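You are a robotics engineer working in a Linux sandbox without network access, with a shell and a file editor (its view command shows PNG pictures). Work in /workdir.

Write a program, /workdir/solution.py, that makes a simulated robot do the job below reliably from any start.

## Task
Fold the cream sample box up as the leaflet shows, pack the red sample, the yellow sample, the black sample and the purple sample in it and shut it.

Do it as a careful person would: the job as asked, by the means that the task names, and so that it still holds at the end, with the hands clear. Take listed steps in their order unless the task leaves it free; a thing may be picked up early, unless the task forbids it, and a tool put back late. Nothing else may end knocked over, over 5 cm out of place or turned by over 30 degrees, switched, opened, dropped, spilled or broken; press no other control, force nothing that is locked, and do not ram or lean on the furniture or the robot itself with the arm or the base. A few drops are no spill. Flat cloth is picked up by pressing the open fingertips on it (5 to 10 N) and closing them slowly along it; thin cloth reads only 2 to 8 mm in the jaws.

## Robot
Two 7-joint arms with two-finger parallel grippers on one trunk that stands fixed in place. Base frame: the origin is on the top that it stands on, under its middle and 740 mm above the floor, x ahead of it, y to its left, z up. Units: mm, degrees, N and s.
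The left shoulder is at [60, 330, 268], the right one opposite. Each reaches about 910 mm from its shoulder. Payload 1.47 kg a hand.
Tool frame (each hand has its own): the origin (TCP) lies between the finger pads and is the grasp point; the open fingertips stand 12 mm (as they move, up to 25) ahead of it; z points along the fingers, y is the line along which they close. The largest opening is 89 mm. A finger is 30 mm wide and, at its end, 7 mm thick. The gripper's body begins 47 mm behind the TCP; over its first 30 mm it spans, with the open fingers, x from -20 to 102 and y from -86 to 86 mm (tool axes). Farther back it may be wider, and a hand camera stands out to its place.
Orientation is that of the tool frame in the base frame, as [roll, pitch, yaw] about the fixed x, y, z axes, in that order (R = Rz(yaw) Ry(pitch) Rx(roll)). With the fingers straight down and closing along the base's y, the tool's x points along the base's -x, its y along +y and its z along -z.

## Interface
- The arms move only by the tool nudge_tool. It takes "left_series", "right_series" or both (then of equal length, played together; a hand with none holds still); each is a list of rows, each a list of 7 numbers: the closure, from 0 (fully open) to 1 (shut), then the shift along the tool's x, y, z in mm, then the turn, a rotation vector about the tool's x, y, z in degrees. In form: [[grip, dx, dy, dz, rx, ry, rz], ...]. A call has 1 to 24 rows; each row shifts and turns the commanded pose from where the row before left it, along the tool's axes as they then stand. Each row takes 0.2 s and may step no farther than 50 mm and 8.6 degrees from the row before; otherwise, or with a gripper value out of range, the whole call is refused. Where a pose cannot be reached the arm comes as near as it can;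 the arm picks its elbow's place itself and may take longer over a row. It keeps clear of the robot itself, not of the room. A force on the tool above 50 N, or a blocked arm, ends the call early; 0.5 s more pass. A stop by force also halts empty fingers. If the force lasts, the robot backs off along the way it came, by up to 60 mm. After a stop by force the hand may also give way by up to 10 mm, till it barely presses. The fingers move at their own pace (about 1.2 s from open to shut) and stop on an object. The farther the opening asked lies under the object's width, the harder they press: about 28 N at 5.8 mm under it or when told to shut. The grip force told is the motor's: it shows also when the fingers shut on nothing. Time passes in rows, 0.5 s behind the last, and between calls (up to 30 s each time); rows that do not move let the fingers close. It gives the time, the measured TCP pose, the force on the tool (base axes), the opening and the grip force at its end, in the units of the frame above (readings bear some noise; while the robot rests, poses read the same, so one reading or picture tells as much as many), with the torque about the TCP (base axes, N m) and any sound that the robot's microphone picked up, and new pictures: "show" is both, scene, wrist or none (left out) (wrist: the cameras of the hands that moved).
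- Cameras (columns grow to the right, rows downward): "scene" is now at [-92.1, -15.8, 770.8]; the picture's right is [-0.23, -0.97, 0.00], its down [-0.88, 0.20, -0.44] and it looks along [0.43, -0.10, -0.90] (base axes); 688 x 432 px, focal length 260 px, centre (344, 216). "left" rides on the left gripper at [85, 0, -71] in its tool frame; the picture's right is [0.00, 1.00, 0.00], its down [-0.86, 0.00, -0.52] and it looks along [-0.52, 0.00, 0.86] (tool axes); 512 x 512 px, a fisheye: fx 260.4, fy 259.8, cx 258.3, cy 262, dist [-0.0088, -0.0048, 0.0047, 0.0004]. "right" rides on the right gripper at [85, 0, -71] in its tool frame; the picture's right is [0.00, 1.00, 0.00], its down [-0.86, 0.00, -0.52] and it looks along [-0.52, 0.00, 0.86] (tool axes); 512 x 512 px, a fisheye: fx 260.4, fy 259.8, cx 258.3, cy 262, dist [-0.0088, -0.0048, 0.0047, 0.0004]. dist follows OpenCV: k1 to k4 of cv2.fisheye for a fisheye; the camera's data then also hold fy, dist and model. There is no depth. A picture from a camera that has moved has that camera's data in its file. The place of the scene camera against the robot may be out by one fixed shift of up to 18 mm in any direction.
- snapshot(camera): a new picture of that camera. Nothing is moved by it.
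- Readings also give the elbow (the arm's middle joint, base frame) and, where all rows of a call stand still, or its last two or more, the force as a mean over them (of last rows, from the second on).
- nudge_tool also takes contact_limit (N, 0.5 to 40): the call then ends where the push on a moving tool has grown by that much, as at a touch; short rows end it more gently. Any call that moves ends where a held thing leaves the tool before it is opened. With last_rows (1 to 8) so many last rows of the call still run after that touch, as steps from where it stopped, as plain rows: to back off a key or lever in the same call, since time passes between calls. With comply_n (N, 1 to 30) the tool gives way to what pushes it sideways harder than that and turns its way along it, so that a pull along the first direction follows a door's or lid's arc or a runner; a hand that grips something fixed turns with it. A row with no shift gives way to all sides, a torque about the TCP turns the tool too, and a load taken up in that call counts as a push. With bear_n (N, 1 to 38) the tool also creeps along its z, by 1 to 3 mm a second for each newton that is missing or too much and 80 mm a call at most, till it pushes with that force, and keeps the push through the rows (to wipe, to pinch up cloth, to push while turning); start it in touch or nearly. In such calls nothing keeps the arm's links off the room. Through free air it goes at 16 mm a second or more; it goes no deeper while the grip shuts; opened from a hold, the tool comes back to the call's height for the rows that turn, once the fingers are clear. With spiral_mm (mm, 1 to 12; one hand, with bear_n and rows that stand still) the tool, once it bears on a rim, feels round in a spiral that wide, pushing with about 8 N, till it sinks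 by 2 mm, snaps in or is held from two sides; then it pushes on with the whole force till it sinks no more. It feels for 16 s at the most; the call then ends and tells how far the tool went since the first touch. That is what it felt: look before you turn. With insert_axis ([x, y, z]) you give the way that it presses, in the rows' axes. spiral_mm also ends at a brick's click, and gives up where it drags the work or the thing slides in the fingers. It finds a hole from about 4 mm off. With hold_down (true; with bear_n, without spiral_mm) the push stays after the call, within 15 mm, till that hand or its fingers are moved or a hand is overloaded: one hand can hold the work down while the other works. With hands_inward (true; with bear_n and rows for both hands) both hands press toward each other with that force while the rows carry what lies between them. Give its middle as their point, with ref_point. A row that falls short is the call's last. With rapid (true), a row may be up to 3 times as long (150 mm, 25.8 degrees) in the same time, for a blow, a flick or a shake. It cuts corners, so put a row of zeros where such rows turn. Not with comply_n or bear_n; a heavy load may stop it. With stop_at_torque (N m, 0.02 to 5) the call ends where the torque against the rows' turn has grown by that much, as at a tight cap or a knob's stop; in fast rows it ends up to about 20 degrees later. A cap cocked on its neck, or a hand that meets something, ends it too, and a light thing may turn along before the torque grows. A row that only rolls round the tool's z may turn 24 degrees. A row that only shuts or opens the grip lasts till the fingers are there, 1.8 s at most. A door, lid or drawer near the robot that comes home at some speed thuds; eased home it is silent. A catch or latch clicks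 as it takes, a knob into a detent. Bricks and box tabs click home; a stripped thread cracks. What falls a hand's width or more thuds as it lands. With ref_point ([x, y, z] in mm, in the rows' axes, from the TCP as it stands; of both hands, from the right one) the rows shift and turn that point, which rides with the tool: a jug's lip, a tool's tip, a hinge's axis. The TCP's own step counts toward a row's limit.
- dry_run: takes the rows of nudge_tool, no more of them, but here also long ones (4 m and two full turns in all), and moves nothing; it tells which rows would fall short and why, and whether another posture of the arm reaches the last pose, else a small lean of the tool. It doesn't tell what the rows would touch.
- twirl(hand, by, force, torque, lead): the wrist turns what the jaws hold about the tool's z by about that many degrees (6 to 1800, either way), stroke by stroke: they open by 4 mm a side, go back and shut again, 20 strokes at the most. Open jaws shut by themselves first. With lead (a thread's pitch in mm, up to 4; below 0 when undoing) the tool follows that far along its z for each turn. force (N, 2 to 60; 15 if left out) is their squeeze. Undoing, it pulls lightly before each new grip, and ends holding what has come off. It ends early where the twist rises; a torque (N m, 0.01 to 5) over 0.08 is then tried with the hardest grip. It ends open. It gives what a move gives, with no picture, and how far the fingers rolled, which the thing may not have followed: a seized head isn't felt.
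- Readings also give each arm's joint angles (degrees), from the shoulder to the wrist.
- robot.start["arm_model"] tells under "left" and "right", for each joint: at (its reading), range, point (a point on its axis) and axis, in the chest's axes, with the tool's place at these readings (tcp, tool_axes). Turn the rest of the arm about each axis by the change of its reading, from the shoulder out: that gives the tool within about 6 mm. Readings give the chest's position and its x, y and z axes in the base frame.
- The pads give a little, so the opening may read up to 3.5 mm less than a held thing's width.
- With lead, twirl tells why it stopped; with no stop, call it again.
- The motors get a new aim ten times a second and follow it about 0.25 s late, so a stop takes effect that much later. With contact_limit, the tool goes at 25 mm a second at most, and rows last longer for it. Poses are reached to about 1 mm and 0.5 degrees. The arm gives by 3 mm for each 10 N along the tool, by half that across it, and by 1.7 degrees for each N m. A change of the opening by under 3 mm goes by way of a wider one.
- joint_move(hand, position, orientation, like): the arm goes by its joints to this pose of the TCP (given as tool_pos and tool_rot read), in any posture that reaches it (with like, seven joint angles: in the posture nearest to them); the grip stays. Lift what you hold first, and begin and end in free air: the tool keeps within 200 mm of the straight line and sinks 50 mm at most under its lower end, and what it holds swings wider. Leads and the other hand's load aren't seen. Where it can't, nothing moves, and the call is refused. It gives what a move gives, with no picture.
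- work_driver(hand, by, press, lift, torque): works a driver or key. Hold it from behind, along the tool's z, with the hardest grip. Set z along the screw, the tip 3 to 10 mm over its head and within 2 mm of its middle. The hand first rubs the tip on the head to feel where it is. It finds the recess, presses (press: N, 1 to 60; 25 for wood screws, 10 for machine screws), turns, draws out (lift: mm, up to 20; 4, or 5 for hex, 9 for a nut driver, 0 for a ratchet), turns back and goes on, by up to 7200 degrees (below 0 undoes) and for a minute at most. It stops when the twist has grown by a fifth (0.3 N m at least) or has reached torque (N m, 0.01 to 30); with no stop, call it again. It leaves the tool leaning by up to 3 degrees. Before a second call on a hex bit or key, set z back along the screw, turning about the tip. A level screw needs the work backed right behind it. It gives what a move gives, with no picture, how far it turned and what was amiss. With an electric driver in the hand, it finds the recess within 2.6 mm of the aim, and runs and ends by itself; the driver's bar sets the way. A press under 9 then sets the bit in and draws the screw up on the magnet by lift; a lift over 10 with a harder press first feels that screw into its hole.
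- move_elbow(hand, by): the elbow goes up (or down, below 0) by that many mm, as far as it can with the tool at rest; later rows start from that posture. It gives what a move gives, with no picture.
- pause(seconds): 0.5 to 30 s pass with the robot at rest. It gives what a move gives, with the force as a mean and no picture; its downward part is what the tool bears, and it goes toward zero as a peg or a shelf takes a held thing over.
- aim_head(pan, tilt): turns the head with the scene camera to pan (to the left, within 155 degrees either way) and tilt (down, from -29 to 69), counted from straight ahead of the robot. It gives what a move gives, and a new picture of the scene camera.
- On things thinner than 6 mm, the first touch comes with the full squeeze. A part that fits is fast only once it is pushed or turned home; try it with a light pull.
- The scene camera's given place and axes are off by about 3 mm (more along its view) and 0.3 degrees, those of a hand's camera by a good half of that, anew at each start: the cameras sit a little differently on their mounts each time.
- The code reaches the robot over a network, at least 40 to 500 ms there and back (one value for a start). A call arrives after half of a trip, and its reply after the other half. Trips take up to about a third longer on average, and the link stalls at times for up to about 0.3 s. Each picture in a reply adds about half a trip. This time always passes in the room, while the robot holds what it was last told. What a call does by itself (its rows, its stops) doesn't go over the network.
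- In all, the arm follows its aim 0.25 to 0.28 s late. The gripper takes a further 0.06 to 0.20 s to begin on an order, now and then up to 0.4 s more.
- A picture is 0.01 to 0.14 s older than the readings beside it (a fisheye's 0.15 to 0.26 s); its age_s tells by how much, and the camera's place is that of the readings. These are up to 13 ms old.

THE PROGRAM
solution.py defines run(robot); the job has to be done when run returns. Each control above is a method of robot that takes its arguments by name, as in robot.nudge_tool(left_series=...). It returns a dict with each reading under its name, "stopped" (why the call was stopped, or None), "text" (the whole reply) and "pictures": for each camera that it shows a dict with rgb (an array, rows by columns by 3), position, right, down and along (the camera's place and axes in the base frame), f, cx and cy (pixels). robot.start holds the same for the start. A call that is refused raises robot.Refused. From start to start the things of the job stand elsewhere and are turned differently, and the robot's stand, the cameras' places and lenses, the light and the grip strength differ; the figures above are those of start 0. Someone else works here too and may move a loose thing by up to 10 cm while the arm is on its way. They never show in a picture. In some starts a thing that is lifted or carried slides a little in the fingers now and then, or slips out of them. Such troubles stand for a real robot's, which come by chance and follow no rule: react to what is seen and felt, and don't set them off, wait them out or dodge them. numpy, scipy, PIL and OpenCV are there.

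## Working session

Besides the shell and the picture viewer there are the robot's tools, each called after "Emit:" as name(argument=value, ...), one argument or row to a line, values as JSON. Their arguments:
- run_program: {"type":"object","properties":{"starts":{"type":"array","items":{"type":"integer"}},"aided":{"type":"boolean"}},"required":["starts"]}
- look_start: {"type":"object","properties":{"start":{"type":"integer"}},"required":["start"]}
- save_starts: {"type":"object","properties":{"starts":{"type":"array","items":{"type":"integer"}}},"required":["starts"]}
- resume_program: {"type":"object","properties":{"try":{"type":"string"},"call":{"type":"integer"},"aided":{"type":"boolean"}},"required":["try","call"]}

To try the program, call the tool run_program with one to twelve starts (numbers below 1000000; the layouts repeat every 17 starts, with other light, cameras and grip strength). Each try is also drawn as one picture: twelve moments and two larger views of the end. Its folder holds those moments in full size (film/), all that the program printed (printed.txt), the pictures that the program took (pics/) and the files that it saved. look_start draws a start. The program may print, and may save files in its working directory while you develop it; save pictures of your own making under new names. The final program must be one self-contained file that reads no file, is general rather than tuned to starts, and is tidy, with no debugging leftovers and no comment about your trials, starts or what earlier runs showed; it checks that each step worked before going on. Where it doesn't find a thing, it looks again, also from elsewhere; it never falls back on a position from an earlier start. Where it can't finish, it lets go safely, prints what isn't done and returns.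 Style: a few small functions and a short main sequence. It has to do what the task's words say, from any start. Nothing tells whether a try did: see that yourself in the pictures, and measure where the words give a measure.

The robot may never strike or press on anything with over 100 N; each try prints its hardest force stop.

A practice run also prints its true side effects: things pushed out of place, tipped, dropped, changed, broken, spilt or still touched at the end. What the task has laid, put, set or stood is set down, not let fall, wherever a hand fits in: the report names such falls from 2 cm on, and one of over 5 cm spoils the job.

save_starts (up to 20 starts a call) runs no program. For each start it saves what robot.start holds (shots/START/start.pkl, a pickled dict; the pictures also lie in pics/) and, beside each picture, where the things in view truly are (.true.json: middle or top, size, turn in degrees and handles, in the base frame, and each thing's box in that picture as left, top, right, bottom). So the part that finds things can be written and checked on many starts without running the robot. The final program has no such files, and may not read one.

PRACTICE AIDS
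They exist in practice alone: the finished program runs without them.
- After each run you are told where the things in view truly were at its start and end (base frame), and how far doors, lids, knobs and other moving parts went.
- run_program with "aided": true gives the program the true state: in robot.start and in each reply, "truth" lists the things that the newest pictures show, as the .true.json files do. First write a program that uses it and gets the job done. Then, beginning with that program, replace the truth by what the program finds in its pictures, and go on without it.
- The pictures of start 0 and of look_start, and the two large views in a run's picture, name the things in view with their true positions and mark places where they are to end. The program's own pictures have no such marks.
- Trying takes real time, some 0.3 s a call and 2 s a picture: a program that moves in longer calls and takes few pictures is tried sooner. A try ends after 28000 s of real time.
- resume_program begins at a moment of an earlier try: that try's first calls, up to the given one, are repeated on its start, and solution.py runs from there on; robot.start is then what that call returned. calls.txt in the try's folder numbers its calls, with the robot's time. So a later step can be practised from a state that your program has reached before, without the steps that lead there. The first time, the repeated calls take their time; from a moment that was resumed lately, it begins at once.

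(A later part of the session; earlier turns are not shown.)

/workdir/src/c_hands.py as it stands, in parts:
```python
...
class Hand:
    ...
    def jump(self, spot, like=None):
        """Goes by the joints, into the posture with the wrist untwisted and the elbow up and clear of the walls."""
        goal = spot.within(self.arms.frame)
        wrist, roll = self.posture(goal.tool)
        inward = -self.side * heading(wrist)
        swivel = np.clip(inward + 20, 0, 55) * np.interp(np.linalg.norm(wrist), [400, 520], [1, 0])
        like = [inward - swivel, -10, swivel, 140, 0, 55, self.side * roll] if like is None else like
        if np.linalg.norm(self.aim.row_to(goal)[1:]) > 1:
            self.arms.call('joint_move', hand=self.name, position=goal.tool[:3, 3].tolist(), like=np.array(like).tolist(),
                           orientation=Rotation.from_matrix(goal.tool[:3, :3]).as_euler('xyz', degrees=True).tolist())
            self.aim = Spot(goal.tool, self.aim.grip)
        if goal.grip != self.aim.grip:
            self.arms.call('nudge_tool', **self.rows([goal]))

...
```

Emit:
run_program(
  starts=[2,9,6,8,0,1,5,7,10,11],
  aided=true,
)

```text
start 2: the program ran to its end; ended at 71 s after 32 calls; force stops 0; side effects: none; picture: runs/085_start2/film.png
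truly, at the start (base frame, mm): cream sample box middle [168.0, 163.0, 2.0], turned 64.0 degrees; red sample middle [2.0, 597.0, 18.0], turned -79.0 degrees; cream sample box inside top [166.0, 163.0, 3.0], turned 64.0 degrees; yellow sample middle [17.0, 522.0, 18.0], turned -79.0 degrees; black sample middle [76.0, 612.0, 18.0], turned -79.0 degrees; purple sample middle [91.0, 537.0, 18.0], turned -79.0 degrees; cream sample box inner wall middle [294.0, 101.0, 2.0], turned to -0.0 degrees (shut 90.0, open 0.0); cream sample box wall top middle [271.0, 112.0, 2.0], turned to -0.0 degrees (shut 90.0, open 0.0); cream sample box front wall middle [248.0, 124.0, 2.0], turned to -0.0 degrees (shut 90.0, open 0.0); cream sample box right front ear middle [298.0, 221.0, 2.0], turned to -0.0 degrees (shut 90.0, open 0.0); cream sample box left front ear middle [203.0, 24.0, 2.0], turned to -0.0 degrees (shut 90.0, open 0.0); cream sample box right side middle [215.0, 261.0, 2.0], turned to 0.0 degrees (shut 90.0, open 0.0); cream sample box left side middle [120.0, 64.0, 2.0], turned to 0.0 degrees (shut 90.0, open 0.0); cream sample box right back ear middle [135.0, 299.0, 2.0], turned to 0.0 degrees (shut 90.0, open 0.0)
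truly, at the end (base frame, mm): cream sample box middle [216.0, 68.0, 2.0], turned 62.0 degrees; red sample middle [2.0, 597.0, 18.0], turned -79.0 degrees; cream sample box inside top [215.0, 68.0, 3.0], turned 62.0 degrees; yellow sample middle [17.0, 522.0, 18.0], turned -79.0 degrees; black sample middle [76.0, 612.0, 18.0], turned -79.0 degrees; purple sample middle [91.0, 537.0, 18.0], turned -79.0 degrees; cream sample box front wall middle [295.0, 26.0, 2.0], turned to 0.0 degrees (shut 90.0, open 0.0); cream sample box left side middle [165.0, -29.0, 2.0], turned to 0.3 degrees (shut 90.0, open 0.0); cream sample box wall top middle [318.0, 14.0, 2.0], turned to -0.0 degrees (shut 90.0, open 0.0); cream sample box back wall middle [138.0, 110.0, 2.0], turned to 0.0 degrees (shut 90.0, open 0.0); cream sample box left front ear middle [246.0, -72.0, 2.0], turned to 0.0 degrees (shut 90.0, open 0.0); cream sample box inner wall middle [341.0, 2.0, 2.0], turned to -0.0 degrees (shut 90.0, open 0.0); cream sample box right side middle [268.0, 164.0, 2.0], turned to 0.3 degrees (shut 90.0, open 0.0); cream sample box left back ear middle [87.0, 13.0, 2.0], turned to 0.3 degrees (shut 90.0, open 0.0); cream sample box right front ear middle [349.0, 121.0, 2.0], turned to 0.0 degrees (shut 90.0, open 0.0); cream sample box right back ear middle [189.0, 205.0, 2.0], turned to 0.1 degrees (shut 90.0, open 0.0)
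truly, parts that move: cream sample box inner wall turns from 90 (shut) to 0 (open) degrees: -0 at the start, -0 to -0 on the way, -0 at the end; cream sample box wall top turns from 90 (shut) to 0 (open) degrees: -0 at the start, -0 to -0 on the way, -0 at the end; cream sample box front wall turns from 90 (shut) to 0 (open) degrees: -0 at the start, -0 to 0.1 on the way, 0 at the end; cream sample box right front ear turns from 90 (shut) to 0 (open) degrees: -0 at the start, -0 to -0 on the way, 0 at the end; cream sample box left front ear turns from 90 (shut) to 0 (open) degrees: -0 at the start, -0 to -0 on the way, 0 at the end; cream sample box right side turns from 90 (shut) to 0 (open) degrees: 0 at the start, 0 to 0.3 on the way, 0.3 at the end; cream sample box left side turns from 90 (shut) to 0 (open) degrees: 0 at the start, 0 to 0.3 on the way, 0.3 at the end; cream sample box right back ear turns from 90 (shut) to 0 (open) degrees: 0 at the start, 0 to 0.1 on the way, 0.1 at the end
t=70.8 real=114

start 9: the program ran to its end; ended at 199 s after 85 calls; force stops 0; side effects: none; picture: runs/085_start9/film.png
truly, at the start (base frame, mm): cream sample box middle [164.0, -156.0, 2.0], turned 51.0 degrees; red sample middle [372.0, 64.0, 18.0], turned 170.0 degrees; cream sample box inside top [162.0, -155.0, 3.0], turned 51.0 degrees; yellow sample middle [297.0, 77.0, 18.0], turned 170.0 degrees; black sample middle [359.0, -11.0, 18.0], turned 170.0 degrees; purple sample middle [284.0, 2.0, 18.0], turned 170.0 degrees; sample board middle [328.0, 33.0, 4.0], turned 170.0 degrees; cream sample box inner wall middle [273.0, -245.0, 2.0], turned to -0.0 degrees (shut 90.0, open 0.0); cream sample box right front ear middle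 [304.0, -130.0, 2.0], turned to -0.0 degrees (shut 90.0, open 0.0); cream sample box wall top middle [253.0, -229.0, 2.0], turned to -0.0 degrees (shut 90.0, open 0.0); cream sample box front wall middle [233.0, -213.0, 2.0], turned to -0.0 degrees (shut 90.0, open 0.0); cream sample box right side middle [233.0, -72.0, 2.0], turned to 0.0 degrees (shut 90.0, open 0.0); cream sample box left front ear middle [166.0, -299.0, 2.0], turned to -0.0 degrees (shut 90.0, open 0.0); cream sample box right back ear middle [164.0, -16.0, 2.0], turned to 0.0 degrees (shut 90.0, open 0.0); folded blue work t-shirt middle [548.0, 391.0, 29.0], turned 46.0 degrees; folded blue work t-shirt middle [533.0, 399.0, 9.0], turned 44.0 degrees
truly, at the end (base frame, mm): cream sample box middle [79.0, -131.0, 2.0], turned 67.0 degrees; red sample middle [372.0, 64.0, 18.0], turned 170.0 degrees; cream sample box inside top [78.0, -130.0, 3.0], turned 67.0 degrees; yellow sample middle [297.0, 77.0, 18.0], turned 170.0 degrees; black sample middle [359.0, -11.0, 18.0], turned 170.0 degrees; purple sample middle [284.0, 2.0, 18.0], turned 170.0 degrees; folded blue work t-shirt middle [548.0, 391.0, 29.0], turned 46.0 degrees; folded blue work t-shirt middle [533.0, 399.0, 9.0], turned 44.0 degrees; cream sample box inner wall middle [208.0, -186.0, 2.0], turned to -0.0 degrees (shut 90.0, open 0.0)
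truly, parts that move: cream sample box inner wall turns from 90 (shut) to 0 (open) degrees: -0 at the start, -0 to -0 on the way, -0 at the end; cream sample box right front ear turns from 90 (shut) to 0 (open) degrees: -0 at the start, -0 to 0.1 on the way, 0.1 at the end; cream sample box wall top turns from 90 (shut) to 0 (open) degrees: -0 at the start, -0 to -0 on the way, -0 at the end; cream sample box front wall turns from 90 (shut) to 0 (open) degrees: -0 at the start, -0 to 0.1 on the way, 0 at the end; cream sample box right side turns from 90 (shut) to 0 (open) degrees: 0 at the start, 0 to 0.2 on the way, 0.2 at the end; cream sample box left front ear turns from 90 (shut) to 0 (open) degrees: -0 at the start, -0 to -0 on the way, 0 at the end; cream sample box right back ear turns from 90 (shut) to 0 (open) degrees: 0 at the start, 0 to 0.2 on the way, 0.2 at the end; cream sample box left side turns from 90 (shut) to 0 (open) degrees: 0 at the start, 0 to 0.3 on the way, 0.3 at the end
t=198.7 real=287

start 6: the program ran to its end; ended at 183 s after 98 calls; force stops 0; side effects: none; picture: runs/085_start6/film.png
truly, at the start (base frame, mm): cream sample box middle [293.0, -36.0, 2.0], turned 120.0 degrees; red sample middle [417.0, 221.0, 18.0], turned -2.0 degrees; cream sample box inside top [292.0, -36.0, 3.0], turned 120.0 degrees; yellow sample middle [493.0, 218.0, 18.0], turned -2.0 degrees; black sample middle [420.0, 296.0, 18.0], turned -2.0 degrees; purple sample middle [496.0, 293.0, 18.0], turned -2.0 degrees; cream sample box inner wall middle [415.0, 35.0, 2.0], turned to 0.0 degrees (shut 90.0, open 0.0); cream sample box left front ear middle [427.0, -83.0, 2.0], turned to -0.0 degrees (shut 90.0, open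 0.0); cream sample box wall top middle [393.0, 23.0, 2.0], turned to -0.0 degrees (shut 90.0, open 0.0); folded blue work t-shirt middle [690.0, 532.0, 29.0], turned 46.0 degrees; cream sample box front wall middle [370.0, 10.0, 2.0], turned to -0.0 degrees (shut 90.0, open 0.0); sample board middle [457.0, 257.0, 4.0], turned -2.0 degrees; folded blue work t-shirt middle [674.0, 541.0, 9.0], turned 44.0 degrees; cream sample box left side middle [348.0, -130.0, 2.0], turned to -0.0 degrees (shut 90.0, open 0.0); cream sample box right front ear middle [317.0, 105.0, 2.0], turned to -0.0 degrees (shut 90.0, open 0.0); cream sample box right side middle [238.0, 59.0, 2.0], turned to 0.0 degrees (shut 90.0, open 0.0)
truly, at the end (base frame, mm): cream sample box middle [291.0, 17.0, 2.0], turned 119.0 degrees; red sample middle [417.0, 221.0, 18.0], turned -2.0 degrees; cream sample box inside top [290.0, 16.0, 3.0], turned 119.0 degrees; yellow sample middle [493.0, 218.0, 18.0], turned -2.0 degrees; black sample middle [420.0, 296.0, 18.0], turned -2.0 degrees; purple sample middle [496.0, 293.0, 18.0], turned -2.0 degrees; cream sample box front wall middle [369.0, 60.0, 2.0], turned to 0.1 degrees (shut 90.0, open 0.0); cream sample box back wall middle [213.0, -26.0, 2.0], turned to 0.0 degrees (shut 90.0, open 0.0); cream sample box right side middle [239.0, 113.0, 2.0], turned to 0.3 degrees (shut 90.0, open 0.0); cream sample box wall top middle [392.0, 72.0, 2.0], turned to -0.0 degrees (shut 90.0, open 0.0); cream sample box left side middle [344.0, -79.0, 2.0], turned to 0.2 degrees (shut 90.0, open 0.0); cream sample box right front ear middle [319.0, 157.0, 2.0], turned to 0.0 degrees (shut 90.0, open 0.0); cream sample box inner wall middle [414.0, 85.0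, 2.0], turned to -0.0 degrees (shut 90.0, open 0.0); cream sample box right back ear middle [161.0, 70.0, 2.0], turned to 0.2 degrees (shut 90.0, open 0.0); cream sample box left front ear middle [424.0, -35.0, 2.0], turned to 0.0 degrees (shut 90.0, open 0.0); cream sample box left back ear middle [266.0, -121.0, 2.0], turned to 0.1 degrees (shut 90.0, open 0.0)
truly, parts that move: cream sample box inner wall turns from 90 (shut) to 0 (open) degrees: 0 at the start, 0 to 0 on the way, -0 at the end; cream sample box left front ear turns from 90 (shut) to 0 (open) degrees: -0 at the start, -0 to -0 on the way, 0 at the end; cream sample box wall top turns from 90 (shut) to 0 (open) degrees: -0 at the start, -0 to -0 on the way, -0 at the end; cream sample box front wall turns from 90 (shut) to 0 (open) degrees: -0 at the start, -0 to 0.2 on the way, 0.1 at the end; cream sample box left side turns from 90 (shut) to 0 (open) degrees: -0 at the start, -0 to 0.2 on the way, 0.2 at the end; cream sample box right front ear turns from 90 (shut) to 0 (open) degrees: -0 at the start, -0 to -0 on the way, 0 at the end; cream sample box right side turns from 90 (shut) to 0 (open) degrees: 0 at the start, 0 to 0.3 on the way, 0.3 at the end; cream sample box left back ear turns from 90 (shut) to 0 (open) degrees: 0 at the start, 0 to 0.1 on the way, 0.1 at the end
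t=182.7 real=290

start 8: the program ran to its end; ended at 72 s after 34 calls; force stops 0; side effects: none; picture: runs/085_start8/film.png
truly, at the start (base frame, mm): cream sample box middle [171.0, -131.0, 2.0], turned 140.0 degrees; red sample middle [297.0, 239.0, 18.0], turned 145.0 degrees; cream sample box inside top [170.0, -133.0, 3.0], turned 140.0 degrees; yellow sample middle [235.0, 282.0, 18.0], turned 145.0 degrees; black sample middle [254.0, 177.0, 18.0], turned 145.0 degrees; purple sample middle [191.0, 220.0, 18.0], turned 145.0 degrees; cream sample box left front ear middle [314.0, -132.0, 2.0], turned to -0.0 degrees (shut 90.0, open 0.0); cream sample box inner wall middle [262.0, -24.0, 2.0], turned to 0.0 degrees (shut 90.0, open 0.0); cream sample box wall top middle [245.0, -43.0, 2.0], turned to -0.0 degrees (shut 90.0, open 0.0); sample board middle [244.0, 230.0, 4.0], turned 145.0 degrees; cream sample box front wall middle [229.0, -63.0, 2.0], turned to -0.0 degrees (shut 90.0, open 0.0); cream sample box left side middle [254.0, -202.0, 2.0], turned to 0.0 degrees (shut 90.0, open 0.0); cream sample box right front ear middle [147.0, 9.0, 2.0], turned to -0.0 degrees (shut 90.0, open 0.0); cream sample box left back ear middle [197.0, -269.0, 2.0], turned to 0.0 degrees (shut 90.0, open 0.0); cream sample box right side middle [88.0, -61.0, 2.0], turned to 0.0 degrees (shut 90.0, open 0.0); cream sample box back wall middle [113.0, -200.0, 2.0], turned to -0.0 degrees (shut 90.0, open 0.0)
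truly, at the end (base frame, mm): cream sample box middle [272.0, -201.0, 2.0], turned 121.0 degrees; red sample middle [297.0, 239.0, 18.0], turned 145.0 degrees; cream sample box inside top [270.0, -202.0, 3.0], turned 121.0 degrees; yellow sample middle [235.0, 282.0, 18.0], turned 145.0 degrees; black sample middle [254.0, 177.0, 18.0], turned 145.0 degrees; purple sample middle [191.0, 220.0, 18.0], turned 145.0 degrees; cream sample box left side middle [329.0, -294.0, 2.0], turned to -0.0 degrees (shut 90.0, open 0.0); cream sample box left front ear middle [407.0, -246.0, 2.0], turned to 0.0 degrees (shut 90.0, open 0.0); cream sample box left back ear middle [253.0, -340.0, 2.0], turned to 0.1 degrees (shut 90.0, open 0.0); cream sample box front wall middle [348.0, -154.0, 2.0], turned to 0.0 degrees (shut 90.0, open 0.0); cream sample box back wall middle [196.0, -248.0, 2.0], turned to -0.0 degrees (shut 90.0, open 0.0); cream sample box wall top middle [370.0, -141.0, 2.0], turned to -0.0 degrees (shut 90.0, open 0.0); cream sample box inner wall middle [392.0, -128.0, 2.0], turned to -0.0 degrees (shut 90.0, open 0.0); cream sample box left lid wing middle [173.0, -377.0, 2.0], turned to 0.0 degrees (shut 90.0, open 0.0); cream sample box right side middle [215.0, -108.0, 2.0], turned to 0.1 degrees (shut 90.0, open 0.0); cream sample box lid middle [124.0, -291.0, 2.0], turned to 0.0 degrees (shut 90.0, open 0.0)
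truly, parts that move: cream sample box left front ear turns from 90 (shut) to 0 (open) degrees: -0 at the start, -0 to -0 on the way, 0 at the end; cream sample box inner wall turns from 90 (shut) to 0 (open) degrees: 0 at the start, 0 to 0 on the way, -0 at the end; cream sample box wall top turns from 90 (shut) to 0 (open) degrees: -0 at the start, -0 to -0 on the way, -0 at the end; cream sample box front wall turns from 90 (shut) to 0 (open) degrees: -0 at the start, -0 to -0 on the way, 0 at the end; cream sample box left side turns from 90 (shut) to 0 (open) degrees: 0 at the start, 0 to 0.1 on the way, -0 at the end; cream sample box right front ear turns from 90 (shut) to 0 (open) degrees: -0 at the start, -0 to -0 on the way, 0 at the end; cream sample box left back ear turns from 90 (shut) to 0 (open) degrees: 0 at the start, 0 to 0.1 on the way, 0.1 at the end; cream sample box right side turns from 90 (shut) to 0 (open) degrees: 0 at the start, 0 to 0.1 on the way, 0.1 at the end
t=72.0 real=124

start 0: the program ran to its end; ended at 177 s after 93 calls; force stops 0; side effects: none; picture: runs/085_start0/film.png
truly, at the start (base frame, mm): cream sample box middle [185.0, -178.0, 2.0], turned -161.0 degrees; red sample middle [190.0, 189.0, 18.0], turned -34.0 degrees; cream sample box inside top [185.0, -179.0, 3.0], turned -161.0 degrees; yellow sample middle [253.0, 147.0, 18.0], turned -34.0 degrees; black sample middle [232.0, 252.0, 18.0], turned -34.0 degrees; purple sample middle [295.0, 210.0, 18.0], turned -34.0 degrees; cream sample box left front ear middle [259.0, -56.0, 2.0], turned to -0.0 degrees (shut 90.0, open 0.0); cream sample box left side middle [288.0, -143.0, 2.0], turned to 0.0 degrees (shut 90.0, open 0.0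); sample board middle [242.0, 200.0, 4.0], turned -34.0 degrees; cream sample box left back ear middle [316.0, -227.0, 2.0], turned to 0.0 degrees (shut 90.0, open 0.0)
truly, at the end (base frame, mm): cream sample box middle [311.0, -111.0, 2.0], turned 167.0 degrees; red sample middle [190.0, 189.0, 18.0], turned -34.0 degrees; cream sample box inside top [311.0, -113.0, 3.0], turned 167.0 degrees; yellow sample middle [253.0, 147.0, 18.0], turned -34.0 degrees; black sample middle [232.0, 252.0, 18.0], turned -34.0 degrees; purple sample middle [295.0, 210.0, 18.0], turned -34.0 degrees; cream sample box left lid wing middle [366.0, -305.0, 2.0], turned to 0.0 degrees (shut 90.0, open 0.0); cream sample box left back ear middle [396.0, -223.0, 2.0], turned to 0.3 degrees (shut 90.0, open 0.0); cream sample box lid middle [271.0, -279.0, 2.0], turned to -0.0 degrees (shut 90.0, open 0.0); cream sample box left side middle [417.0, -136.0, 2.0], turned to 0.3 degrees (shut 90.0, open 0.0); cream sample box lid flap middle [252.0, -357.0, 2.0], turned to -0.0 degrees (shut 90.0, open 0.0); cream sample box back wall middle [290.0, -198.0, 2.0], turned to 0.0 degrees (shut 90.0, open 0.0); sample board middle [242.0, 200.0, 4.0], turned -34.0 degrees; cream sample box left front ear middle [438.0, -47.0, 2.0], turned to 0.0 degrees (shut 90.0, open 0.0); cream sample box right lid wing middle [174.0, -259.0, 2.0], turned to 0.0 degrees (shut 90.0, open 0.0)
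truly, parts that move: cream sample box left front ear turns from 90 (shut) to 0 (open) degrees: -0 at the start, -0 to -0 on the way, 0 at the end; cream sample box left side turns from 90 (shut) to 0 (open) degrees: 0 at the start, 0 to 0.3 on the way, 0.3 at the end; cream sample box left back ear turns from 90 (shut) to 0 (open) degrees: 0 at the start, 0 to 0.3 on the way, 0.3 at the end; cream sample box left lid wing turns from 90 (shut) to 0 (open) degrees: 0 at the start, 0 to 0 on the way, 0 at the end; cream sample box lid flap turns from 90 (shut) to 0 (open) degrees: 0 at the start, 0 to 0 on the way, -0 at the end; cream sample box lid turns from 90 (shut) to 0 (open) degrees: -0 at the start, -0 to -0 on the way, -0 at the end; cream sample box back wall turns from 90 (shut) to 0 (open) degrees: -0 at the start, -0 to -0 on the way, 0 at the end; cream sample box front wall turns from 90 (shut) to 0 (open) degrees: -0 at the start, -0 to 0.1 on the way, 0.1 at the end
t=176.7 real=280

start 1: the program ran to its end; ended at 88 s after 44 calls; force stops 0; side effects: none; picture: runs/085_start1/film.png
truly, at the start (base frame, mm): cream sample box middle [193.0, -150.0, 2.0], turned 78.0 degrees; red sample middle [210.0, 216.0, 18.0], turned -148.0 degrees; cream sample box inside top [191.0, -150.0, 3.0], turned 78.0 degrees; yellow sample middle [145.0, 175.0, 18.0], turned -148.0 degrees; black sample middle [250.0, 151.0, 18.0], turned -148.0 degrees; purple sample middle [186.0, 111.0, 18.0], turned -148.0 degrees; cream sample box inner wall middle [330.0, -180.0, 2.0], turned to 0.0 degrees (shut 90.0, open 0.0); cream sample box wall top middle [305.0, -175.0, 2.0], turned to -0.0 degrees (shut 90.0, open 0.0); cream sample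 box right front ear middle [306.0, -63.0, 2.0], turned to -0.0 degrees (shut 90.0, open 0.0); cream sample box front wall middle [280.0, -169.0, 2.0], turned to -0.0 degrees (shut 90.0, open 0.0); cream sample box left front ear middle [259.0, -276.0, 2.0], turned to -0.0 degrees (shut 90.0, open 0.0); cream sample box right side middle [216.0, -43.0, 2.0], turned to 0.0 degrees (shut 90.0, open 0.0); sample board middle [198.0, 163.0, 4.0], turned -148.0 degrees; cream sample box left side middle [169.0, -257.0, 2.0], turned to 0.0 degrees (shut 90.0, open 0.0); cream sample box right back ear middle [130.0, -25.0, 2.0], turned to 0.0 degrees (shut 90.0, open 0.0); cream sample box back wall middle [106.0, -131.0, 2.0], turned to -0.0 degrees (shut 90.0, open 0.0)
truly, at the end (base frame, mm): cream sample box middle [342.0, -121.0, 2.0], turned 87.0 degrees; red sample middle [210.0, 216.0, 18.0], turned -148.0 degrees; cream sample box inside top [341.0, -121.0, 3.0], turned 87.0 degrees; yellow sample middle [145.0, 175.0, 18.0], turned -148.0 degrees; black sample middle [250.0, 151.0, 18.0], turned -148.0 degrees; purple sample middle [186.0, 111.0, 18.0], turned -148.0 degrees; cream sample box front wall middle [432.0, -126.0, 2.0], turned to -0.0 degrees (shut 90.0, open 0.0); cream sample box wall top middle [457.0, -128.0, 2.0], turned to 0.0 degrees (shut 90.0, open 0.0); cream sample box right side middle [348.0, -12.0, 2.0], turned to 0.2 degrees (shut 90.0, open 0.0); cream sample box back wall middle [253.0, -117.0, 2.0], turned to -0.0 degrees (shut 90.0, open 0.0); cream sample box left side middle [337.0, -230.0, 2.0], turned to 0.1 degrees (shut 90.0, open 0.0); cream sample box inner wall middle [483.0, -129.0, 2.0], turned to 0.0 degrees (shut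 90.0, open 0.0); cream sample box right front ear middle [440.0, -17.0, 2.0], turned to 0.0 degrees (shut 90.0, open 0.0); cream sample box left front ear middle [428.0, -235.0, 2.0], turned to 0.0 degrees (shut 90.0, open 0.0); cream sample box right back ear middle [260.0, -8.0, 2.0], turned to 0.2 degrees (shut 90.0, open 0.0); cream sample box left back ear middle [248.0, -225.0, 2.0], turned to 0.1 degrees (shut 90.0, open 0.0)
truly, parts that move: cream sample box inner wall turns from 90 (shut) to 0 (open) degrees: 0 at the start, 0 to 0 on the way, 0 at the end; cream sample box wall top turns from 90 (shut) to 0 (open) degrees: -0 at the start, -0 to -0 on the way, 0 at the end; cream sample box right front ear turns from 90 (shut) to 0 (open) degrees: -0 at the start, -0 to -0 on the way, 0 at the end; cream sample box front wall turns from 90 (shut) to 0 (open) degrees: -0 at the start, -0 to -0 on the way, -0 at the end; cream sample box left front ear turns from 90 (shut) to 0 (open) degrees: -0 at the start, -0 to -0 on the way, 0 at the end; cream sample box right side turns from 90 (shut) to 0 (open) degrees: 0 at the start, 0 to 0.2 on the way, 0.2 at the end; cream sample box left side turns from 90 (shut) to 0 (open) degrees: 0 at the start, 0 to 0.1 on the way, 0.1 at the end; cream sample box right back ear turns from 90 (shut) to 0 (open) degrees: 0 at the start, 0 to 0.2 on the way, 0.2 at the end
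t=88.3 real=148

start 5: the program ran to its end; ended at 91 s after 47 calls; force stops 0; side effects: none; picture: runs/085_start5/film.png
truly, at the start (base frame, mm): cream sample box middle [167.0, 125.0, 2.0], turned -76.0 degrees; red sample middle [239.0, -159.0, 18.0], turned 165.0 degrees; cream sample box inside top [168.0, 125.0, 3.0], turned -76.0 degrees; yellow sample middle [166.0, -140.0, 18.0], turned 165.0 degrees; black sample middle [220.0, -232.0, 18.0], turned 165.0 degrees; purple sample middle [146.0, -213.0, 18.0], turned 165.0 degrees; folded blue work t-shirt middle [189.0, -564.0, 29.0], turned -89.0 degrees; folded blue work t-shirt middle [206.0, -559.0, 9.0], turned -91.0 degrees; cream sample box right lid wing middle [361.0, 71.0, 2.0], turned to 0.0 degrees (shut 90.0, open 0.0); cream sample box lid flap middle [412.0, 186.0, 2.0], turned to 0.0 degrees (shut 90.0, open 0.0); cream sample box right back ear middle [279.0, 41.0, 2.0], turned to 0.0 degrees (shut 90.0, open 0.0); cream sample box lid middle [335.0, 167.0, 2.0], turned to -0.0 degrees (shut 90.0, open 0.0); cream sample box back wall middle [253.0, 146.0, 2.0], turned to -0.0 degrees (shut 90.0, open 0.0); cream sample box right side middle [193.0, 19.0, 2.0], turned to 0.0 degrees (shut 90.0, open 0.0); cream sample box left lid wing middle [314.0, 263.0, 2.0], turned to 0.0 degrees (shut 90.0, open 0.0)
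truly, at the end (base frame, mm): cream sample box middle [303.0, 28.0, 2.0], turned -81.0 degrees; red sample middle [239.0, -160.0, 18.0], turned 165.0 degrees; cream sample box inside top [304.0, 29.0, 3.0], turned -81.0 degrees; yellow sample middle [166.0, -141.0, 18.0], turned 165.0 degrees; black sample middle [220.0, -233.0, 18.0], turned 165.0 degrees; purple sample middle [146.0, -214.0, 18.0], turned 165.0 degrees; cream sample box back wall middle [391.0, 43.0, 2.0], turned to -0.0 degrees (shut 90.0, open 0.0); cream sample box right back ear middle [408.0, -64.0, 2.0], turned to 0.1 degrees (shut 90.0, open 0.0); cream sample box right side middle [321.0, -79.0, 2.0], turned to 0.1 degrees (shut 90.0, open 0.0); cream sample box lid middle [474.0, 57.0, 2.0], turned to 0.0 degrees (shut 90.0, open 0.0); cream sample box left back ear middle [372.0, 150.0, 2.0], turned to 0.2 degrees (shut 90.0, open 0.0); cream sample box left side middle [285.0, 136.0, 2.0], turned to 0.2 degrees (shut 90.0, open 0.0); cream sample box front wall middle [215.0, 14.0, 2.0], turned to 0.0 degrees (shut 90.0, open 0.0); cream sample box right lid wing middle [493.0, -40.0, 2.0], turned to 0.1 degrees (shut 90.0, open 0.0); cream sample box wall top middle [189.0, 9.0, 2.0], turned to -0.0 degrees (shut 90.0, open 0.0); cream sample box right front ear middle [230.0, -94.0, 2.0], turned to 0.0 degrees (shut 90.0, open 0.0)
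truly, parts that move: cream sample box right lid wing turns from 90 (shut) to 0 (open) degrees: 0 at the start, 0 to 0.1 on the way, 0.1 at the end; cream sample box lid flap turns from 90 (shut) to 0 (open) degrees: 0 at the start, 0 to 0 on the way, 0 at the end; cream sample box right back ear turns from 90 (shut) to 0 (open) degrees: 0 at the start, 0 to 0.1 on the way, 0.1 at the end; cream sample box lid turns from 90 (shut) to 0 (open) degrees: -0 at the start, -0 to -0 on the way, 0 at the end; cream sample box back wall turns from 90 (shut) to 0 (open) degrees: -0 at the start, -0 to -0 on the way, -0 at the end; cream sample box right side turns from 90 (shut) to 0 (open) degrees: 0 at the start, 0 to 0.1 on the way, 0.1 at the end; cream sample box left lid wing turns from 90 (shut) to 0 (open) degrees: 0 at the start, 0 to 0 on the way, 0 at the end; cream sample box left back ear turns from 90 (shut) to 0 (open) degrees: 0 at the start, 0 to 0.2 on the way, 0.2 at the end
t=90.6 real=156

start 7: the program ran to its end; ended at 107 s after 49 calls; force stops 0; side effects: none; picture: runs/085_start7/film.png
truly, at the start (base frame, mm): cream sample box middle [163.0, 130.0, 2.0], turned -98.0 degrees; red sample middle [189.0, -238.0, 18.0], turned -11.0 degrees; cream sample box inside top [165.0, 130.0, 3.0], turned -98.0 degrees; yellow sample middle [264.0, -252.0, 18.0], turned -11.0 degrees; black sample middle [203.0, -163.0, 18.0], turned -11.0 degrees; purple sample middle [278.0, -177.0, 18.0], turned -11.0 degrees; blue work t-shirt middle [592.0, -533.0, 48.0], its own corners (two of the hem, then the upper outer ends) [[498.0, -541.0, 8.0], [602.0, -513.0, 6.0], [512.0, -662.0, 16.0], [523.0, -473.0, 5.0]], the middle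 of its top edge [703.0, -565.0, 8.0], 12% lying open; cream sample box lid flap middle [413.0, 94.0, 2.0], turned to 0.0 degrees (shut 90.0, open 0.0); cream sample box right lid wing middle [324.0, 8.0, 2.0], turned to 0.0 degrees (shut 90.0, open 0.0); cream sample box lid middle [335.0, 106.0, 2.0], turned to -0.0 degrees (shut 90.0, open 0.0); white laundry tub middle [600.0, -555.0, 45.0], turned -90.0 degrees; cream sample box left lid wing middle [351.0, 203.0, 2.0], turned to 0.0 degrees (shut 90.0, open 0.0); cream sample box right back ear middle [236.0, 10.0, 2.0], turned to 0.0 degrees (shut 90.0, open 0.0); cream sample box back wall middle [252.0, 118.0, 2.0], turned to -0.0 degrees (shut 90.0, open 0.0); cream sample box left back ear middle [266.0, 225.0, 2.0], turned to 0.0 degrees (shut 90.0, open 0.0); folded blue work t-shirt middle [189.0, -564.0, 29.0], turned -89.0 degrees
truly, at the end (base frame, mm): cream sample box middle [324.0, 17.0, 2.0], turned -96.0 degrees; red sample middle [189.0, -238.0, 18.0], turned -11.0 degrees; cream sample box inside top [325.0, 17.0, 3.0], turned -96.0 degrees; yellow sample middle [264.0, -252.0, 18.0], turned -11.0 degrees; black sample middle [203.0, -163.0, 18.0], turned -11.0 degrees; purple sample middle [278.0, -177.0, 18.0], turned -11.0 degrees; cream sample box back wall middle [412.0, 9.0, 2.0], turned to 0.0 degrees (shut 90.0, open 0.0); cream sample box left back ear middle [422.0, 117.0, 2.0], turned to 0.3 degrees (shut 90.0, open 0.0); cream sample box left side middle [334.0, 126.0, 2.0], turned to 0.3 degrees (shut 90.0, open 0.0); cream sample box right back ear middle [401.0, -99.0, 2.0], turned to 0.3 degrees (shut 90.0, open 0.0); cream sample box right side middle [313.0, -91.0, 2.0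], turned to 0.3 degrees (shut 90.0, open 0.0); cream sample box lid middle [496.0, 1.0, 2.0], turned to -0.0 degrees (shut 90.0, open 0.0); cream sample box front wall middle [235.0, 26.0, 2.0], turned to 0.1 degrees (shut 90.0, open 0.0); cream sample box left lid wing middle [508.0, 99.0, 2.0], turned to 0.1 degrees (shut 90.0, open 0.0); cream sample box wall top middle [209.0, 29.0, 2.0], turned to 0.0 degrees (shut 90.0, open 0.0); cream sample box left front ear middle [243.0, 135.0, 2.0], turned to -0.0 degrees (shut 90.0, open 0.0)
truly, parts that move: cream sample box lid flap turns from 90 (shut) to 0 (open) degrees: 0 at the start, 0 to 0 on the way, 0 at the end; cream sample box right lid wing turns from 90 (shut) to 0 (open) degrees: 0 at the start, 0 to 0 on the way, 0 at the end; cream sample box lid turns from 90 (shut) to 0 (open) degrees: -0 at the start, -0 to -0 on the way, -0 at the end; cream sample box left lid wing turns from 90 (shut) to 0 (open) degrees: 0 at the start, 0 to 0.1 on the way, 0.1 at the end; cream sample box right back ear turns from 90 (shut) to 0 (open) degrees: 0 at the start, 0 to 0.3 on the way, 0.3 at the end; cream sample box back wall turns from 90 (shut) to 0 (open) degrees: -0 at the start, -0 to 0.1 on the way, 0 at the end; cream sample box left back ear turns from 90 (shut) to 0 (open) degrees: 0 at the start, 0 to 0.3 on the way, 0.3 at the end; cream sample box left side turns from 90 (shut) to 0 (open) degrees: 0 at the start, 0 to 0.3 on the way, 0.3 at the end
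t=106.4 real=179

start 10: the program ran to its end; ended at 82 s after 41 calls; force stops 0; side effects: none; picture: runs/085_start10/film.png
truly, at the start (base frame, mm): cream sample box middle [273.0, -157.0, 2.0], turned 95.0 degrees; red sample middle [185.0, 116.0, 18.0], turned -53.0 degrees; cream sample box inside top [271.0, -158.0, 3.0], turned 95.0 degrees; yellow sample middle [231.0, 55.0, 18.0], turned -53.0 degrees; black sample middle [245.0, 162.0, 18.0], turned -53.0 degrees; purple sample middle [291.0, 101.0, 18.0], turned -53.0 degrees; sample board middle [238.0, 109.0, 4.0], turned -53.0 degrees; cream sample box front wall middle [362.0, -150.0, 2.0], turned to -0.0 degrees (shut 90.0, open 0.0); cream sample box wall top middle [387.0, -148.0, 2.0], turned to -0.0 degrees (shut 90.0, open 0.0); cream sample box inner wall middle [413.0, -145.0, 2.0], turned to 0.0 degrees (shut 90.0, open 0.0); cream sample box right front ear middle [355.0, -41.0, 2.0], turned to -0.0 degrees (shut 90.0, open 0.0); cream sample box left front ear middle [374.0, -258.0, 2.0], turned to -0.0 degrees (shut 90.0, open 0.0); cream sample box right side middle [263.0, -49.0, 2.0], turned to 0.0 degrees (shut 90.0, open 0.0); cream sample box left side middle [282.0, -266.0, 2.0], turned to 0.0 degrees (shut 90.0, open 0.0); cream sample box back wall middle [184.0, -165.0, 2.0], turned to -0.0 degrees (shut 90.0, open 0.0); cream sample box right back ear middle [175.0, -56.0, 2.0], turned to 0.0 degrees (shut 90.0, open 0.0)
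truly, at the end (base frame, mm): cream sample box middle [341.0, -143.0, 2.0], turned 93.0 degrees; red sample middle [185.0, 116.0, 18.0], turned -53.0 degrees; cream sample box inside top [339.0, -143.0, 3.0], turned 93.0 degrees; yellow sample middle [231.0, 55.0, 18.0], turned -53.0 degrees; black sample middle [245.0, 162.0, 18.0], turned -53.0 degrees; purple sample middle [291.0, 101.0, 18.0], turned -53.0 degrees; cream sample box back wall middle [252.0, -148.0, 2.0], turned to -0.0 degrees (shut 90.0, open 0.0); cream sample box lid middle [168.0, -153.0, 2.0], turned to 0.0 degrees (shut 90.0, open 0.0); cream sample box right back ear middle [246.0, -39.0, 2.0], turned to 0.2 degrees (shut 90.0, open 0.0); cream sample box left back ear middle [259.0, -257.0, 2.0], turned to 0.1 degrees (shut 90.0, open 0.0); cream sample box right lid wing middle [160.0, -54.0, 2.0], turned to 0.2 degrees (shut 90.0, open 0.0); cream sample box left lid wing middle [171.0, -251.0, 2.0], turned to 0.2 degrees (shut 90.0, open 0.0); cream sample box right side middle [335.0, -34.0, 2.0], turned to 0.2 degrees (shut 90.0, open 0.0); cream sample box left side middle [347.0, -252.0, 2.0], turned to 0.1 degrees (shut 90.0, open 0.0); cream sample box lid flap middle [89.0, -157.0, 2.0], turned to 0.0 degrees (shut 90.0, open 0.0); cream sample box front wall middle [430.0, -138.0, 2.0], turned to -0.0 degrees (shut 90.0, open 0.0)
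truly, parts that move: cream sample box front wall turns from 90 (shut) to 0 (open) degrees: -0 at the start, -0 to 0.1 on the way, -0 at the end; cream sample box wall top turns from 90 (shut) to 0 (open) degrees: -0 at the start, -0 to -0 on the way, -0 at the end; cream sample box inner wall turns from 90 (shut) to 0 (open) degrees: 0 at the start, 0 to 0 on the way, -0 at the end; cream sample box right front ear turns from 90 (shut) to 0 (open) degrees: -0 at the start, -0 to -0 on the way, 0 at the end; cream sample box left front ear turns from 90 (shut) to 0 (open) degrees: -0 at the start, -0 to -0 on the way, 0 at the end; cream sample box right side turns from 90 (shut) to 0 (open) degrees: 0 at the start, 0 to 0.2 on the way, 0.2 at the end; cream sample box left side turns from 90 (shut) to 0 (open) degrees: 0 at the start, 0 to 0.1 on the way, 0.1 at the end; cream sample box back wall turns from 90 (shut) to 0 (open) degrees: -0 at the start, -0 to -0 on the way, -0 at the end
t=81.4 real=128

start 11: the program ran to its end; ended at 89 s after 41 calls; force stops 0; side effects: none; picture: runs/085_start11/film.png
truly, at the start (base frame, mm): cream sample box middle [167.0, -56.0, 2.0], turned 100.0 degrees; red sample middle [168.0, 281.0, 18.0], turned -90.0 degrees; cream sample box inside top [166.0, -56.0, 3.0], turned 100.0 degrees; yellow sample middle [167.0, 205.0, 18.0], turned -90.0 degrees; black sample middle [244.0, 280.0, 18.0], turned -90.0 degrees; purple sample middle [243.0, 204.0, 18.0], turned -90.0 degrees; cream sample box inner wall middle [306.0, -31.0, 2.0], turned to 0.0 degrees (shut 90.0, open 0.0); cream sample box wall top middle [281.0, -35.0, 2.0], turned to -0.0 degrees (shut 90.0, open 0.0); cream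 sample box right front ear middle [238.0, 68.0, 2.0], turned to -0.0 degrees (shut 90.0, open 0.0); cream sample box front wall middle [255.0, -40.0, 2.0], turned to -0.0 degrees (shut 90.0, open 0.0); cream sample box left front ear middle [277.0, -147.0, 2.0], turned to -0.0 degrees (shut 90.0, open 0.0); cream sample box right side middle [148.0, 51.0, 2.0], turned to 0.0 degrees (shut 90.0, open 0.0); sample board middle [206.0, 243.0, 4.0], turned -90.0 degrees; folded blue work t-shirt middle [161.0, 614.0, 29.0], turned 91.0 degrees; folded blue work t-shirt middle [144.0, 609.0, 9.0], turned 89.0 degrees; cream sample box left side middle [187.0, -163.0, 2.0], turned to 0.0 degrees (shut 90.0, open 0.0)
truly, at the end (base frame, mm): cream sample box middle [296.0, -43.0, 2.0], turned 95.0 degrees; red sample middle [168.0, 281.0, 18.0], turned -90.0 degrees; cream sample box inside top [294.0, -43.0, 3.0], turned 95.0 degrees; yellow sample middle [167.0, 205.0, 18.0], turned -90.0 degrees; black sample middle [244.0, 280.0, 18.0], turned -90.0 degrees; purple sample middle [243.0, 204.0, 18.0], turned -90.0 degrees; cream sample box front wall middle [385.0, -35.0, 2.0], turned to 0.0 degrees (shut 90.0, open 0.0); cream sample box wall top middle [411.0, -33.0, 2.0], turned to 0.1 degrees (shut 90.0, open 0.0); cream sample box right side middle [287.0, 66.0, 2.0], turned to 0.2 degrees (shut 90.0, open 0.0); cream sample box back wall middle [207.0, -50.0, 2.0], turned to -0.0 degrees (shut 90.0, open 0.0); cream sample box left side middle [305.0, -151.0, 2.0], turned to 0.1 degrees (shut 90.0, open 0.0); cream sample box inner wall middle [436.0, -30.0, 2.0], turned to 0.0 degrees (shut 90.0, open 0.0); cream sample box right front ear middle [378.0,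 74.0, 2.0], turned to 0.0 degrees (shut 90.0, open 0.0); cream sample box left front ear middle [397.0, -143.0, 2.0], turned to 0.0 degrees (shut 90.0, open 0.0); cream sample box right back ear middle [198.0, 58.0, 2.0], turned to 0.2 degrees (shut 90.0, open 0.0); cream sample box left back ear middle [217.0, -159.0, 2.0], turned to 0.1 degrees (shut 90.0, open 0.0)
truly, parts that move: cream sample box inner wall turns from 90 (shut) to 0 (open) degrees: 0 at the start, 0 to 0 on the way, 0 at the end; cream sample box wall top turns from 90 (shut) to 0 (open) degrees: -0 at the start, -0 to 0.1 on the way, 0.1 at the end; cream sample box right front ear turns from 90 (shut) to 0 (open) degrees: -0 at the start, -0 to -0 on the way, 0 at the end; cream sample box front wall turns from 90 (shut) to 0 (open) degrees: -0 at the start, -0 to -0 on the way, 0 at the end; cream sample box left front ear turns from 90 (shut) to 0 (open) degrees: -0 at the start, -0 to -0 on the way, 0 at the end; cream sample box right side turns from 90 (shut) to 0 (open) degrees: 0 at the start, 0 to 0.2 on the way, 0.2 at the end; cream sample box left side turns from 90 (shut) to 0 (open) degrees: 0 at the start, 0 to 0.1 on the way, 0.1 at the end; cream sample box back wall turns from 90 (shut) to 0 (open) degrees: -0 at the start, -0 to -0 on the way, -0 at the end
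t=88.3 real=150
```

```bash
cd /workdir; dev/br 085_start{2,9,6,8,0,1,5,7,10,11}; for s in 6 0 9; do echo "-- $s"; grep -A3 'bear_n' runs/085_start$s/log.txt | grep -v '^--' | sed -e 's/ q\[.*//;s/: the force on.*//;s/nudge_tool//;s/.bear_n.*25}//;s/  */ /g' | grep -v '^#.*[0-9]} t' | tr '\n' ' ' | sed 's/#/\n#/g' | cut -c1-170 | head -8; done
```

```text
== 085_start2
survey [167. 163. 64.] err [0.4 0.2 0. ];slide l [272 -17 94] [-57 85 -32];l6 [215. 68. 62.];#21 l6 Rs=0/0 Rfe=0/0 Rbe=0/0;t=70.8 real=114 ;
== 085_start9
survey [164. -156. 51.] err [0.3 -0.3 -0.3];!the box is not to be seen;survey [107. -146. 438.] err [-0.2 -0. -0.5];!the box is not to be seen;survey [80. -131. 427.] err [0.6 -0.7 -0.3];t=198.7 real=287 ;
== 085_start6
survey [293. -35. 120.] err [0.3 -0.2 0.3];!the box is not to be seen;survey [341. -6. 496.] err [0.5 -0.4 -0.2];slide l [296 9 446] [10 -11 42];slide l [292 13 448] [0 -10 36];slide l [292 3 444] [-4 -3 38];slide l [303 15 442] [-8 -5 37];slide l [295 24 449] [-4 -7 29];r-4 [291. 18. 479.];#53 r-4 Ls=0/0 Lfe=0/0 Lbe=0/0;t=182.7 real=290 ;
== 085_start8
survey [171. -132. 140.] err [-0.2 0.3 -0.1];slide r [336 -252 90] [-65 50 31];r1 [271. -201. 121.];#21 r1 Ls=0/-0 Lfe=0/0 Lbe=0/0;t=72.0 real=124 ;
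== 085_start0
survey [185. -178. 559.] err [-0.3 -0.3 -0.4];slide r [350 -133 449] [-149 -42 106];!the box is not to be seen;survey [301. -120. 533.] err [-0.5 -0.1 -0.4];!the box is not to be seen;survey [311. -111. 526.] err [-0.5 -0. -0.7];t=176.7 real=280 ;
== 085_start1
survey [193. -150. 78.] err [-0.2 -0.4 -0.2];slide l [328 -90 88] [-40 -27 -2];slide l [348 -118 85] [-7 -4 2];l41 [342. -122. 87.];#21 l41 Rs=0/0 Rfe=0/0 Rbe=0/0;t=88.3 real=148 ;
== 085_start5
survey [166. 125. 284.] err [-0.4 -0.6 -0.1];slide l [391 35 264] [-211 76 21];slide l [390 36 265] [-194 61 21];slide l [391 36 265] [-89 -8 14];r25 [303. 29. 280.];#22 r25 Rs=0/0 Rfe=0/0 Rbe=0/0;t=90.6 real=156 ;
== 085_start7
survey [164. 131. 262.] err [-0.5 0.4 -0. ];slide l [389 41 262] [-205 67 0];slide l [378 32 262] [-173 48 0];slide l [385 35 263] [-62 -17 2];l43 [323. 18. 265.];#21 l43 Ls=0/0 Lfe=0/-0 Lbe=0/0;t=106.4 real=179 ;
== 085_start10
survey [273. -157. 95.] err [0.4 0.1 -0.1];slide r [363 -157 85] [-74 2 7];slide l [349 -140 92] [-8 -2 1];r37 [341. -143. 93.];#21 r37 Ls=0/0 Lfe=0/-1 Lbe=0/0;t=81.4 real=128 ;
== 085_start11
survey [167. -56. 100.] err [-0.1 0.2 0.2];slide l [302 -41 90] [-42 -12 8];slide l [305 -38 88] [-8 -3 6];l27 [297. -41. 93.];#21 l27 Rs=0/0 Rfe=0/0 Rbe=0/0;t=88.3 real=150 ;
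-- 6

#27 {'l': 9, t=53.0   l tip[-0.1 1.5 3.9] e[-0.1 1.7 -0. ] F[0.1 2.8 7.6] g54.2/1.4  T [296. -35.2 121.3]  
#28 {'l': 18, t=57.2   l tip[ -0. -35.5 4.2] e[-0. -0.7 0.3] F[0.2 2.9 9.3] g52.8/1.5  T [323.8 -20.6 129.6]  
#29 {'l': 16, t=61.2   l tip[ 2.7 -64.2 3.5] e[-0.4 0.5 -0.4] F[-1.4 2.8 8.2] g56.2/0.0  T [341.2 -7. 135.9]  
#59 {'l': 18, t=113.5   l tip[26.3 19.7 4.2] e[-3.8 -0.3 0.3] F[-2.3 -1.9 7.1] g52.8/2.8  T [321.4 -8.4 130.8]  
#60 {'l': 15, t=116.3 stopped in row 12 (left hand): the held thing left the tool; the commanded pose is now the measured one  l tip[37.4 22.4 4.2] e[-13.7 -1.3 0.3] F[-0
#62 {'l': 4, t=119.3   l tip[49.4 23.5 4.2] e[-1.7 -0.2 0.3] F[ 2.3 -0.7 9.7] g54.1/4.6  T [307. -2.6 127.6]  
#71 {'l': 16, t=134.7   l tip[25.6 2. 3.9] e[-0.7 -1.9 -0. ] F[-0. -1.5 6.6] g54.8/2.1  T [295.2 4. 125.1]  
-- 0

#27 {'r': 22, t=53.2 stopped in row 16 (right hand)  r tip[-22.3 7.1 4.4] e[28.6 -9.6 0.5] F[-0.5 -1.2 2.2] g54.1/0.1  T [ 202. -173.2 -165.3]  
#36 {'l': 22, t=72.9   l tip[-55. -2.1 4.2] e[2.2 0.7 0.2] F[2. 0.3 7.4] g52.9/2.0  T [ 226.2 -159. -172.1]  
#37 {'l': 22, t=78.0   l tip[-109.6 11.3 4.3] e[0.2 0.3 0.4] F[ 2.9 -0.8 6.8] g53.0/1.9  T [ 259.4 -145. -179.4]  
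#38 {'l': 23, t=84.1   l tip[-168.4 6.7 4.5] e[-1.8 -0.9 0.6] F[ 1.8 -0.7 7.2] g52.6/1.6  T [ 300.6 -120. 172.7]  
#68 {'l': 9, t=135.7   l tip[-2.3 -0.6 3.5] e[-2.3 -0.5 -0.5] F[-0.6 -3. 10.2] g54.3/2.1  T [ 299.6 -121.8 171.7]  
#69 {'l': 16, t=139.5   l tip[-24.1 -19.7 4. ] e[3.8 2.1 0.1] F[1.7 1.7 7.1] g54.3/1.7  T [ 308.6 -113. 167.5]  
#70 {'l': 12, t=142.5   l tip[-35.8 -23.5 4.4] e[-1.9 -1.1 0.5] F[-2. 1.4 5.4] g54.0/1.3  T [ 311.2 -111. 166.6]  
-- 9

#27 {'l': 20, t=66.8   l tip[ -7.6 -37.1 3.9] e[-0.1 0.2 -0. ] F[ 1.4 2.4 10.4] g54.8/1.8  T [ 180. -177.2 59.3]  
#28 {'l': 19, t=71.7   l tip[-43. -14.5 4.3] e[ 0.9 -2. 0.4] F[ 0.9 -1.7 5.6] g54.5/1.4  T [ 147.2 -180. 67.7]  
#29 {'l': 24, t=77.6   l tip[-49.2 47.7 4. ] e[-2.5 -0.4 0.1] F[-0. -2.6 7.5] g54.7/1.9  T [ 110. -152.6 77.4]  
#30 {'l': 3, t=79.2   l tip[-46.6 55.3 4. ] e[-0.7 -0.3 0.1] F[-1.7 -1.6 7.9] g55.4/2.5  T [ 107. -147.4 78.5]  
#60 {'r': 17, t=145.6   r tip[33.5 14. 4.1] e[-0.5 -0.2 0.2] F[-1.8 -2. 7.4] g54.5/1.7  T [ 104. -131.6 74.6]  
#61 {'r': 14, t=149.4   r tip[56.2 31. 4.2] e[0.6 0. 0.3] F[ 0.2 -0.3 5.7] g54.5/1.9  T [ 91.8 -123.8 70.7]  
#62 {'r': 14, t=153.2   r tip[47.4 47.7 4. ] e[1. 0.2 0.1] F[ 1.3 -0. 9.2] g54.5/1.6  T [ 79.4 -130.6 66.6]  
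```

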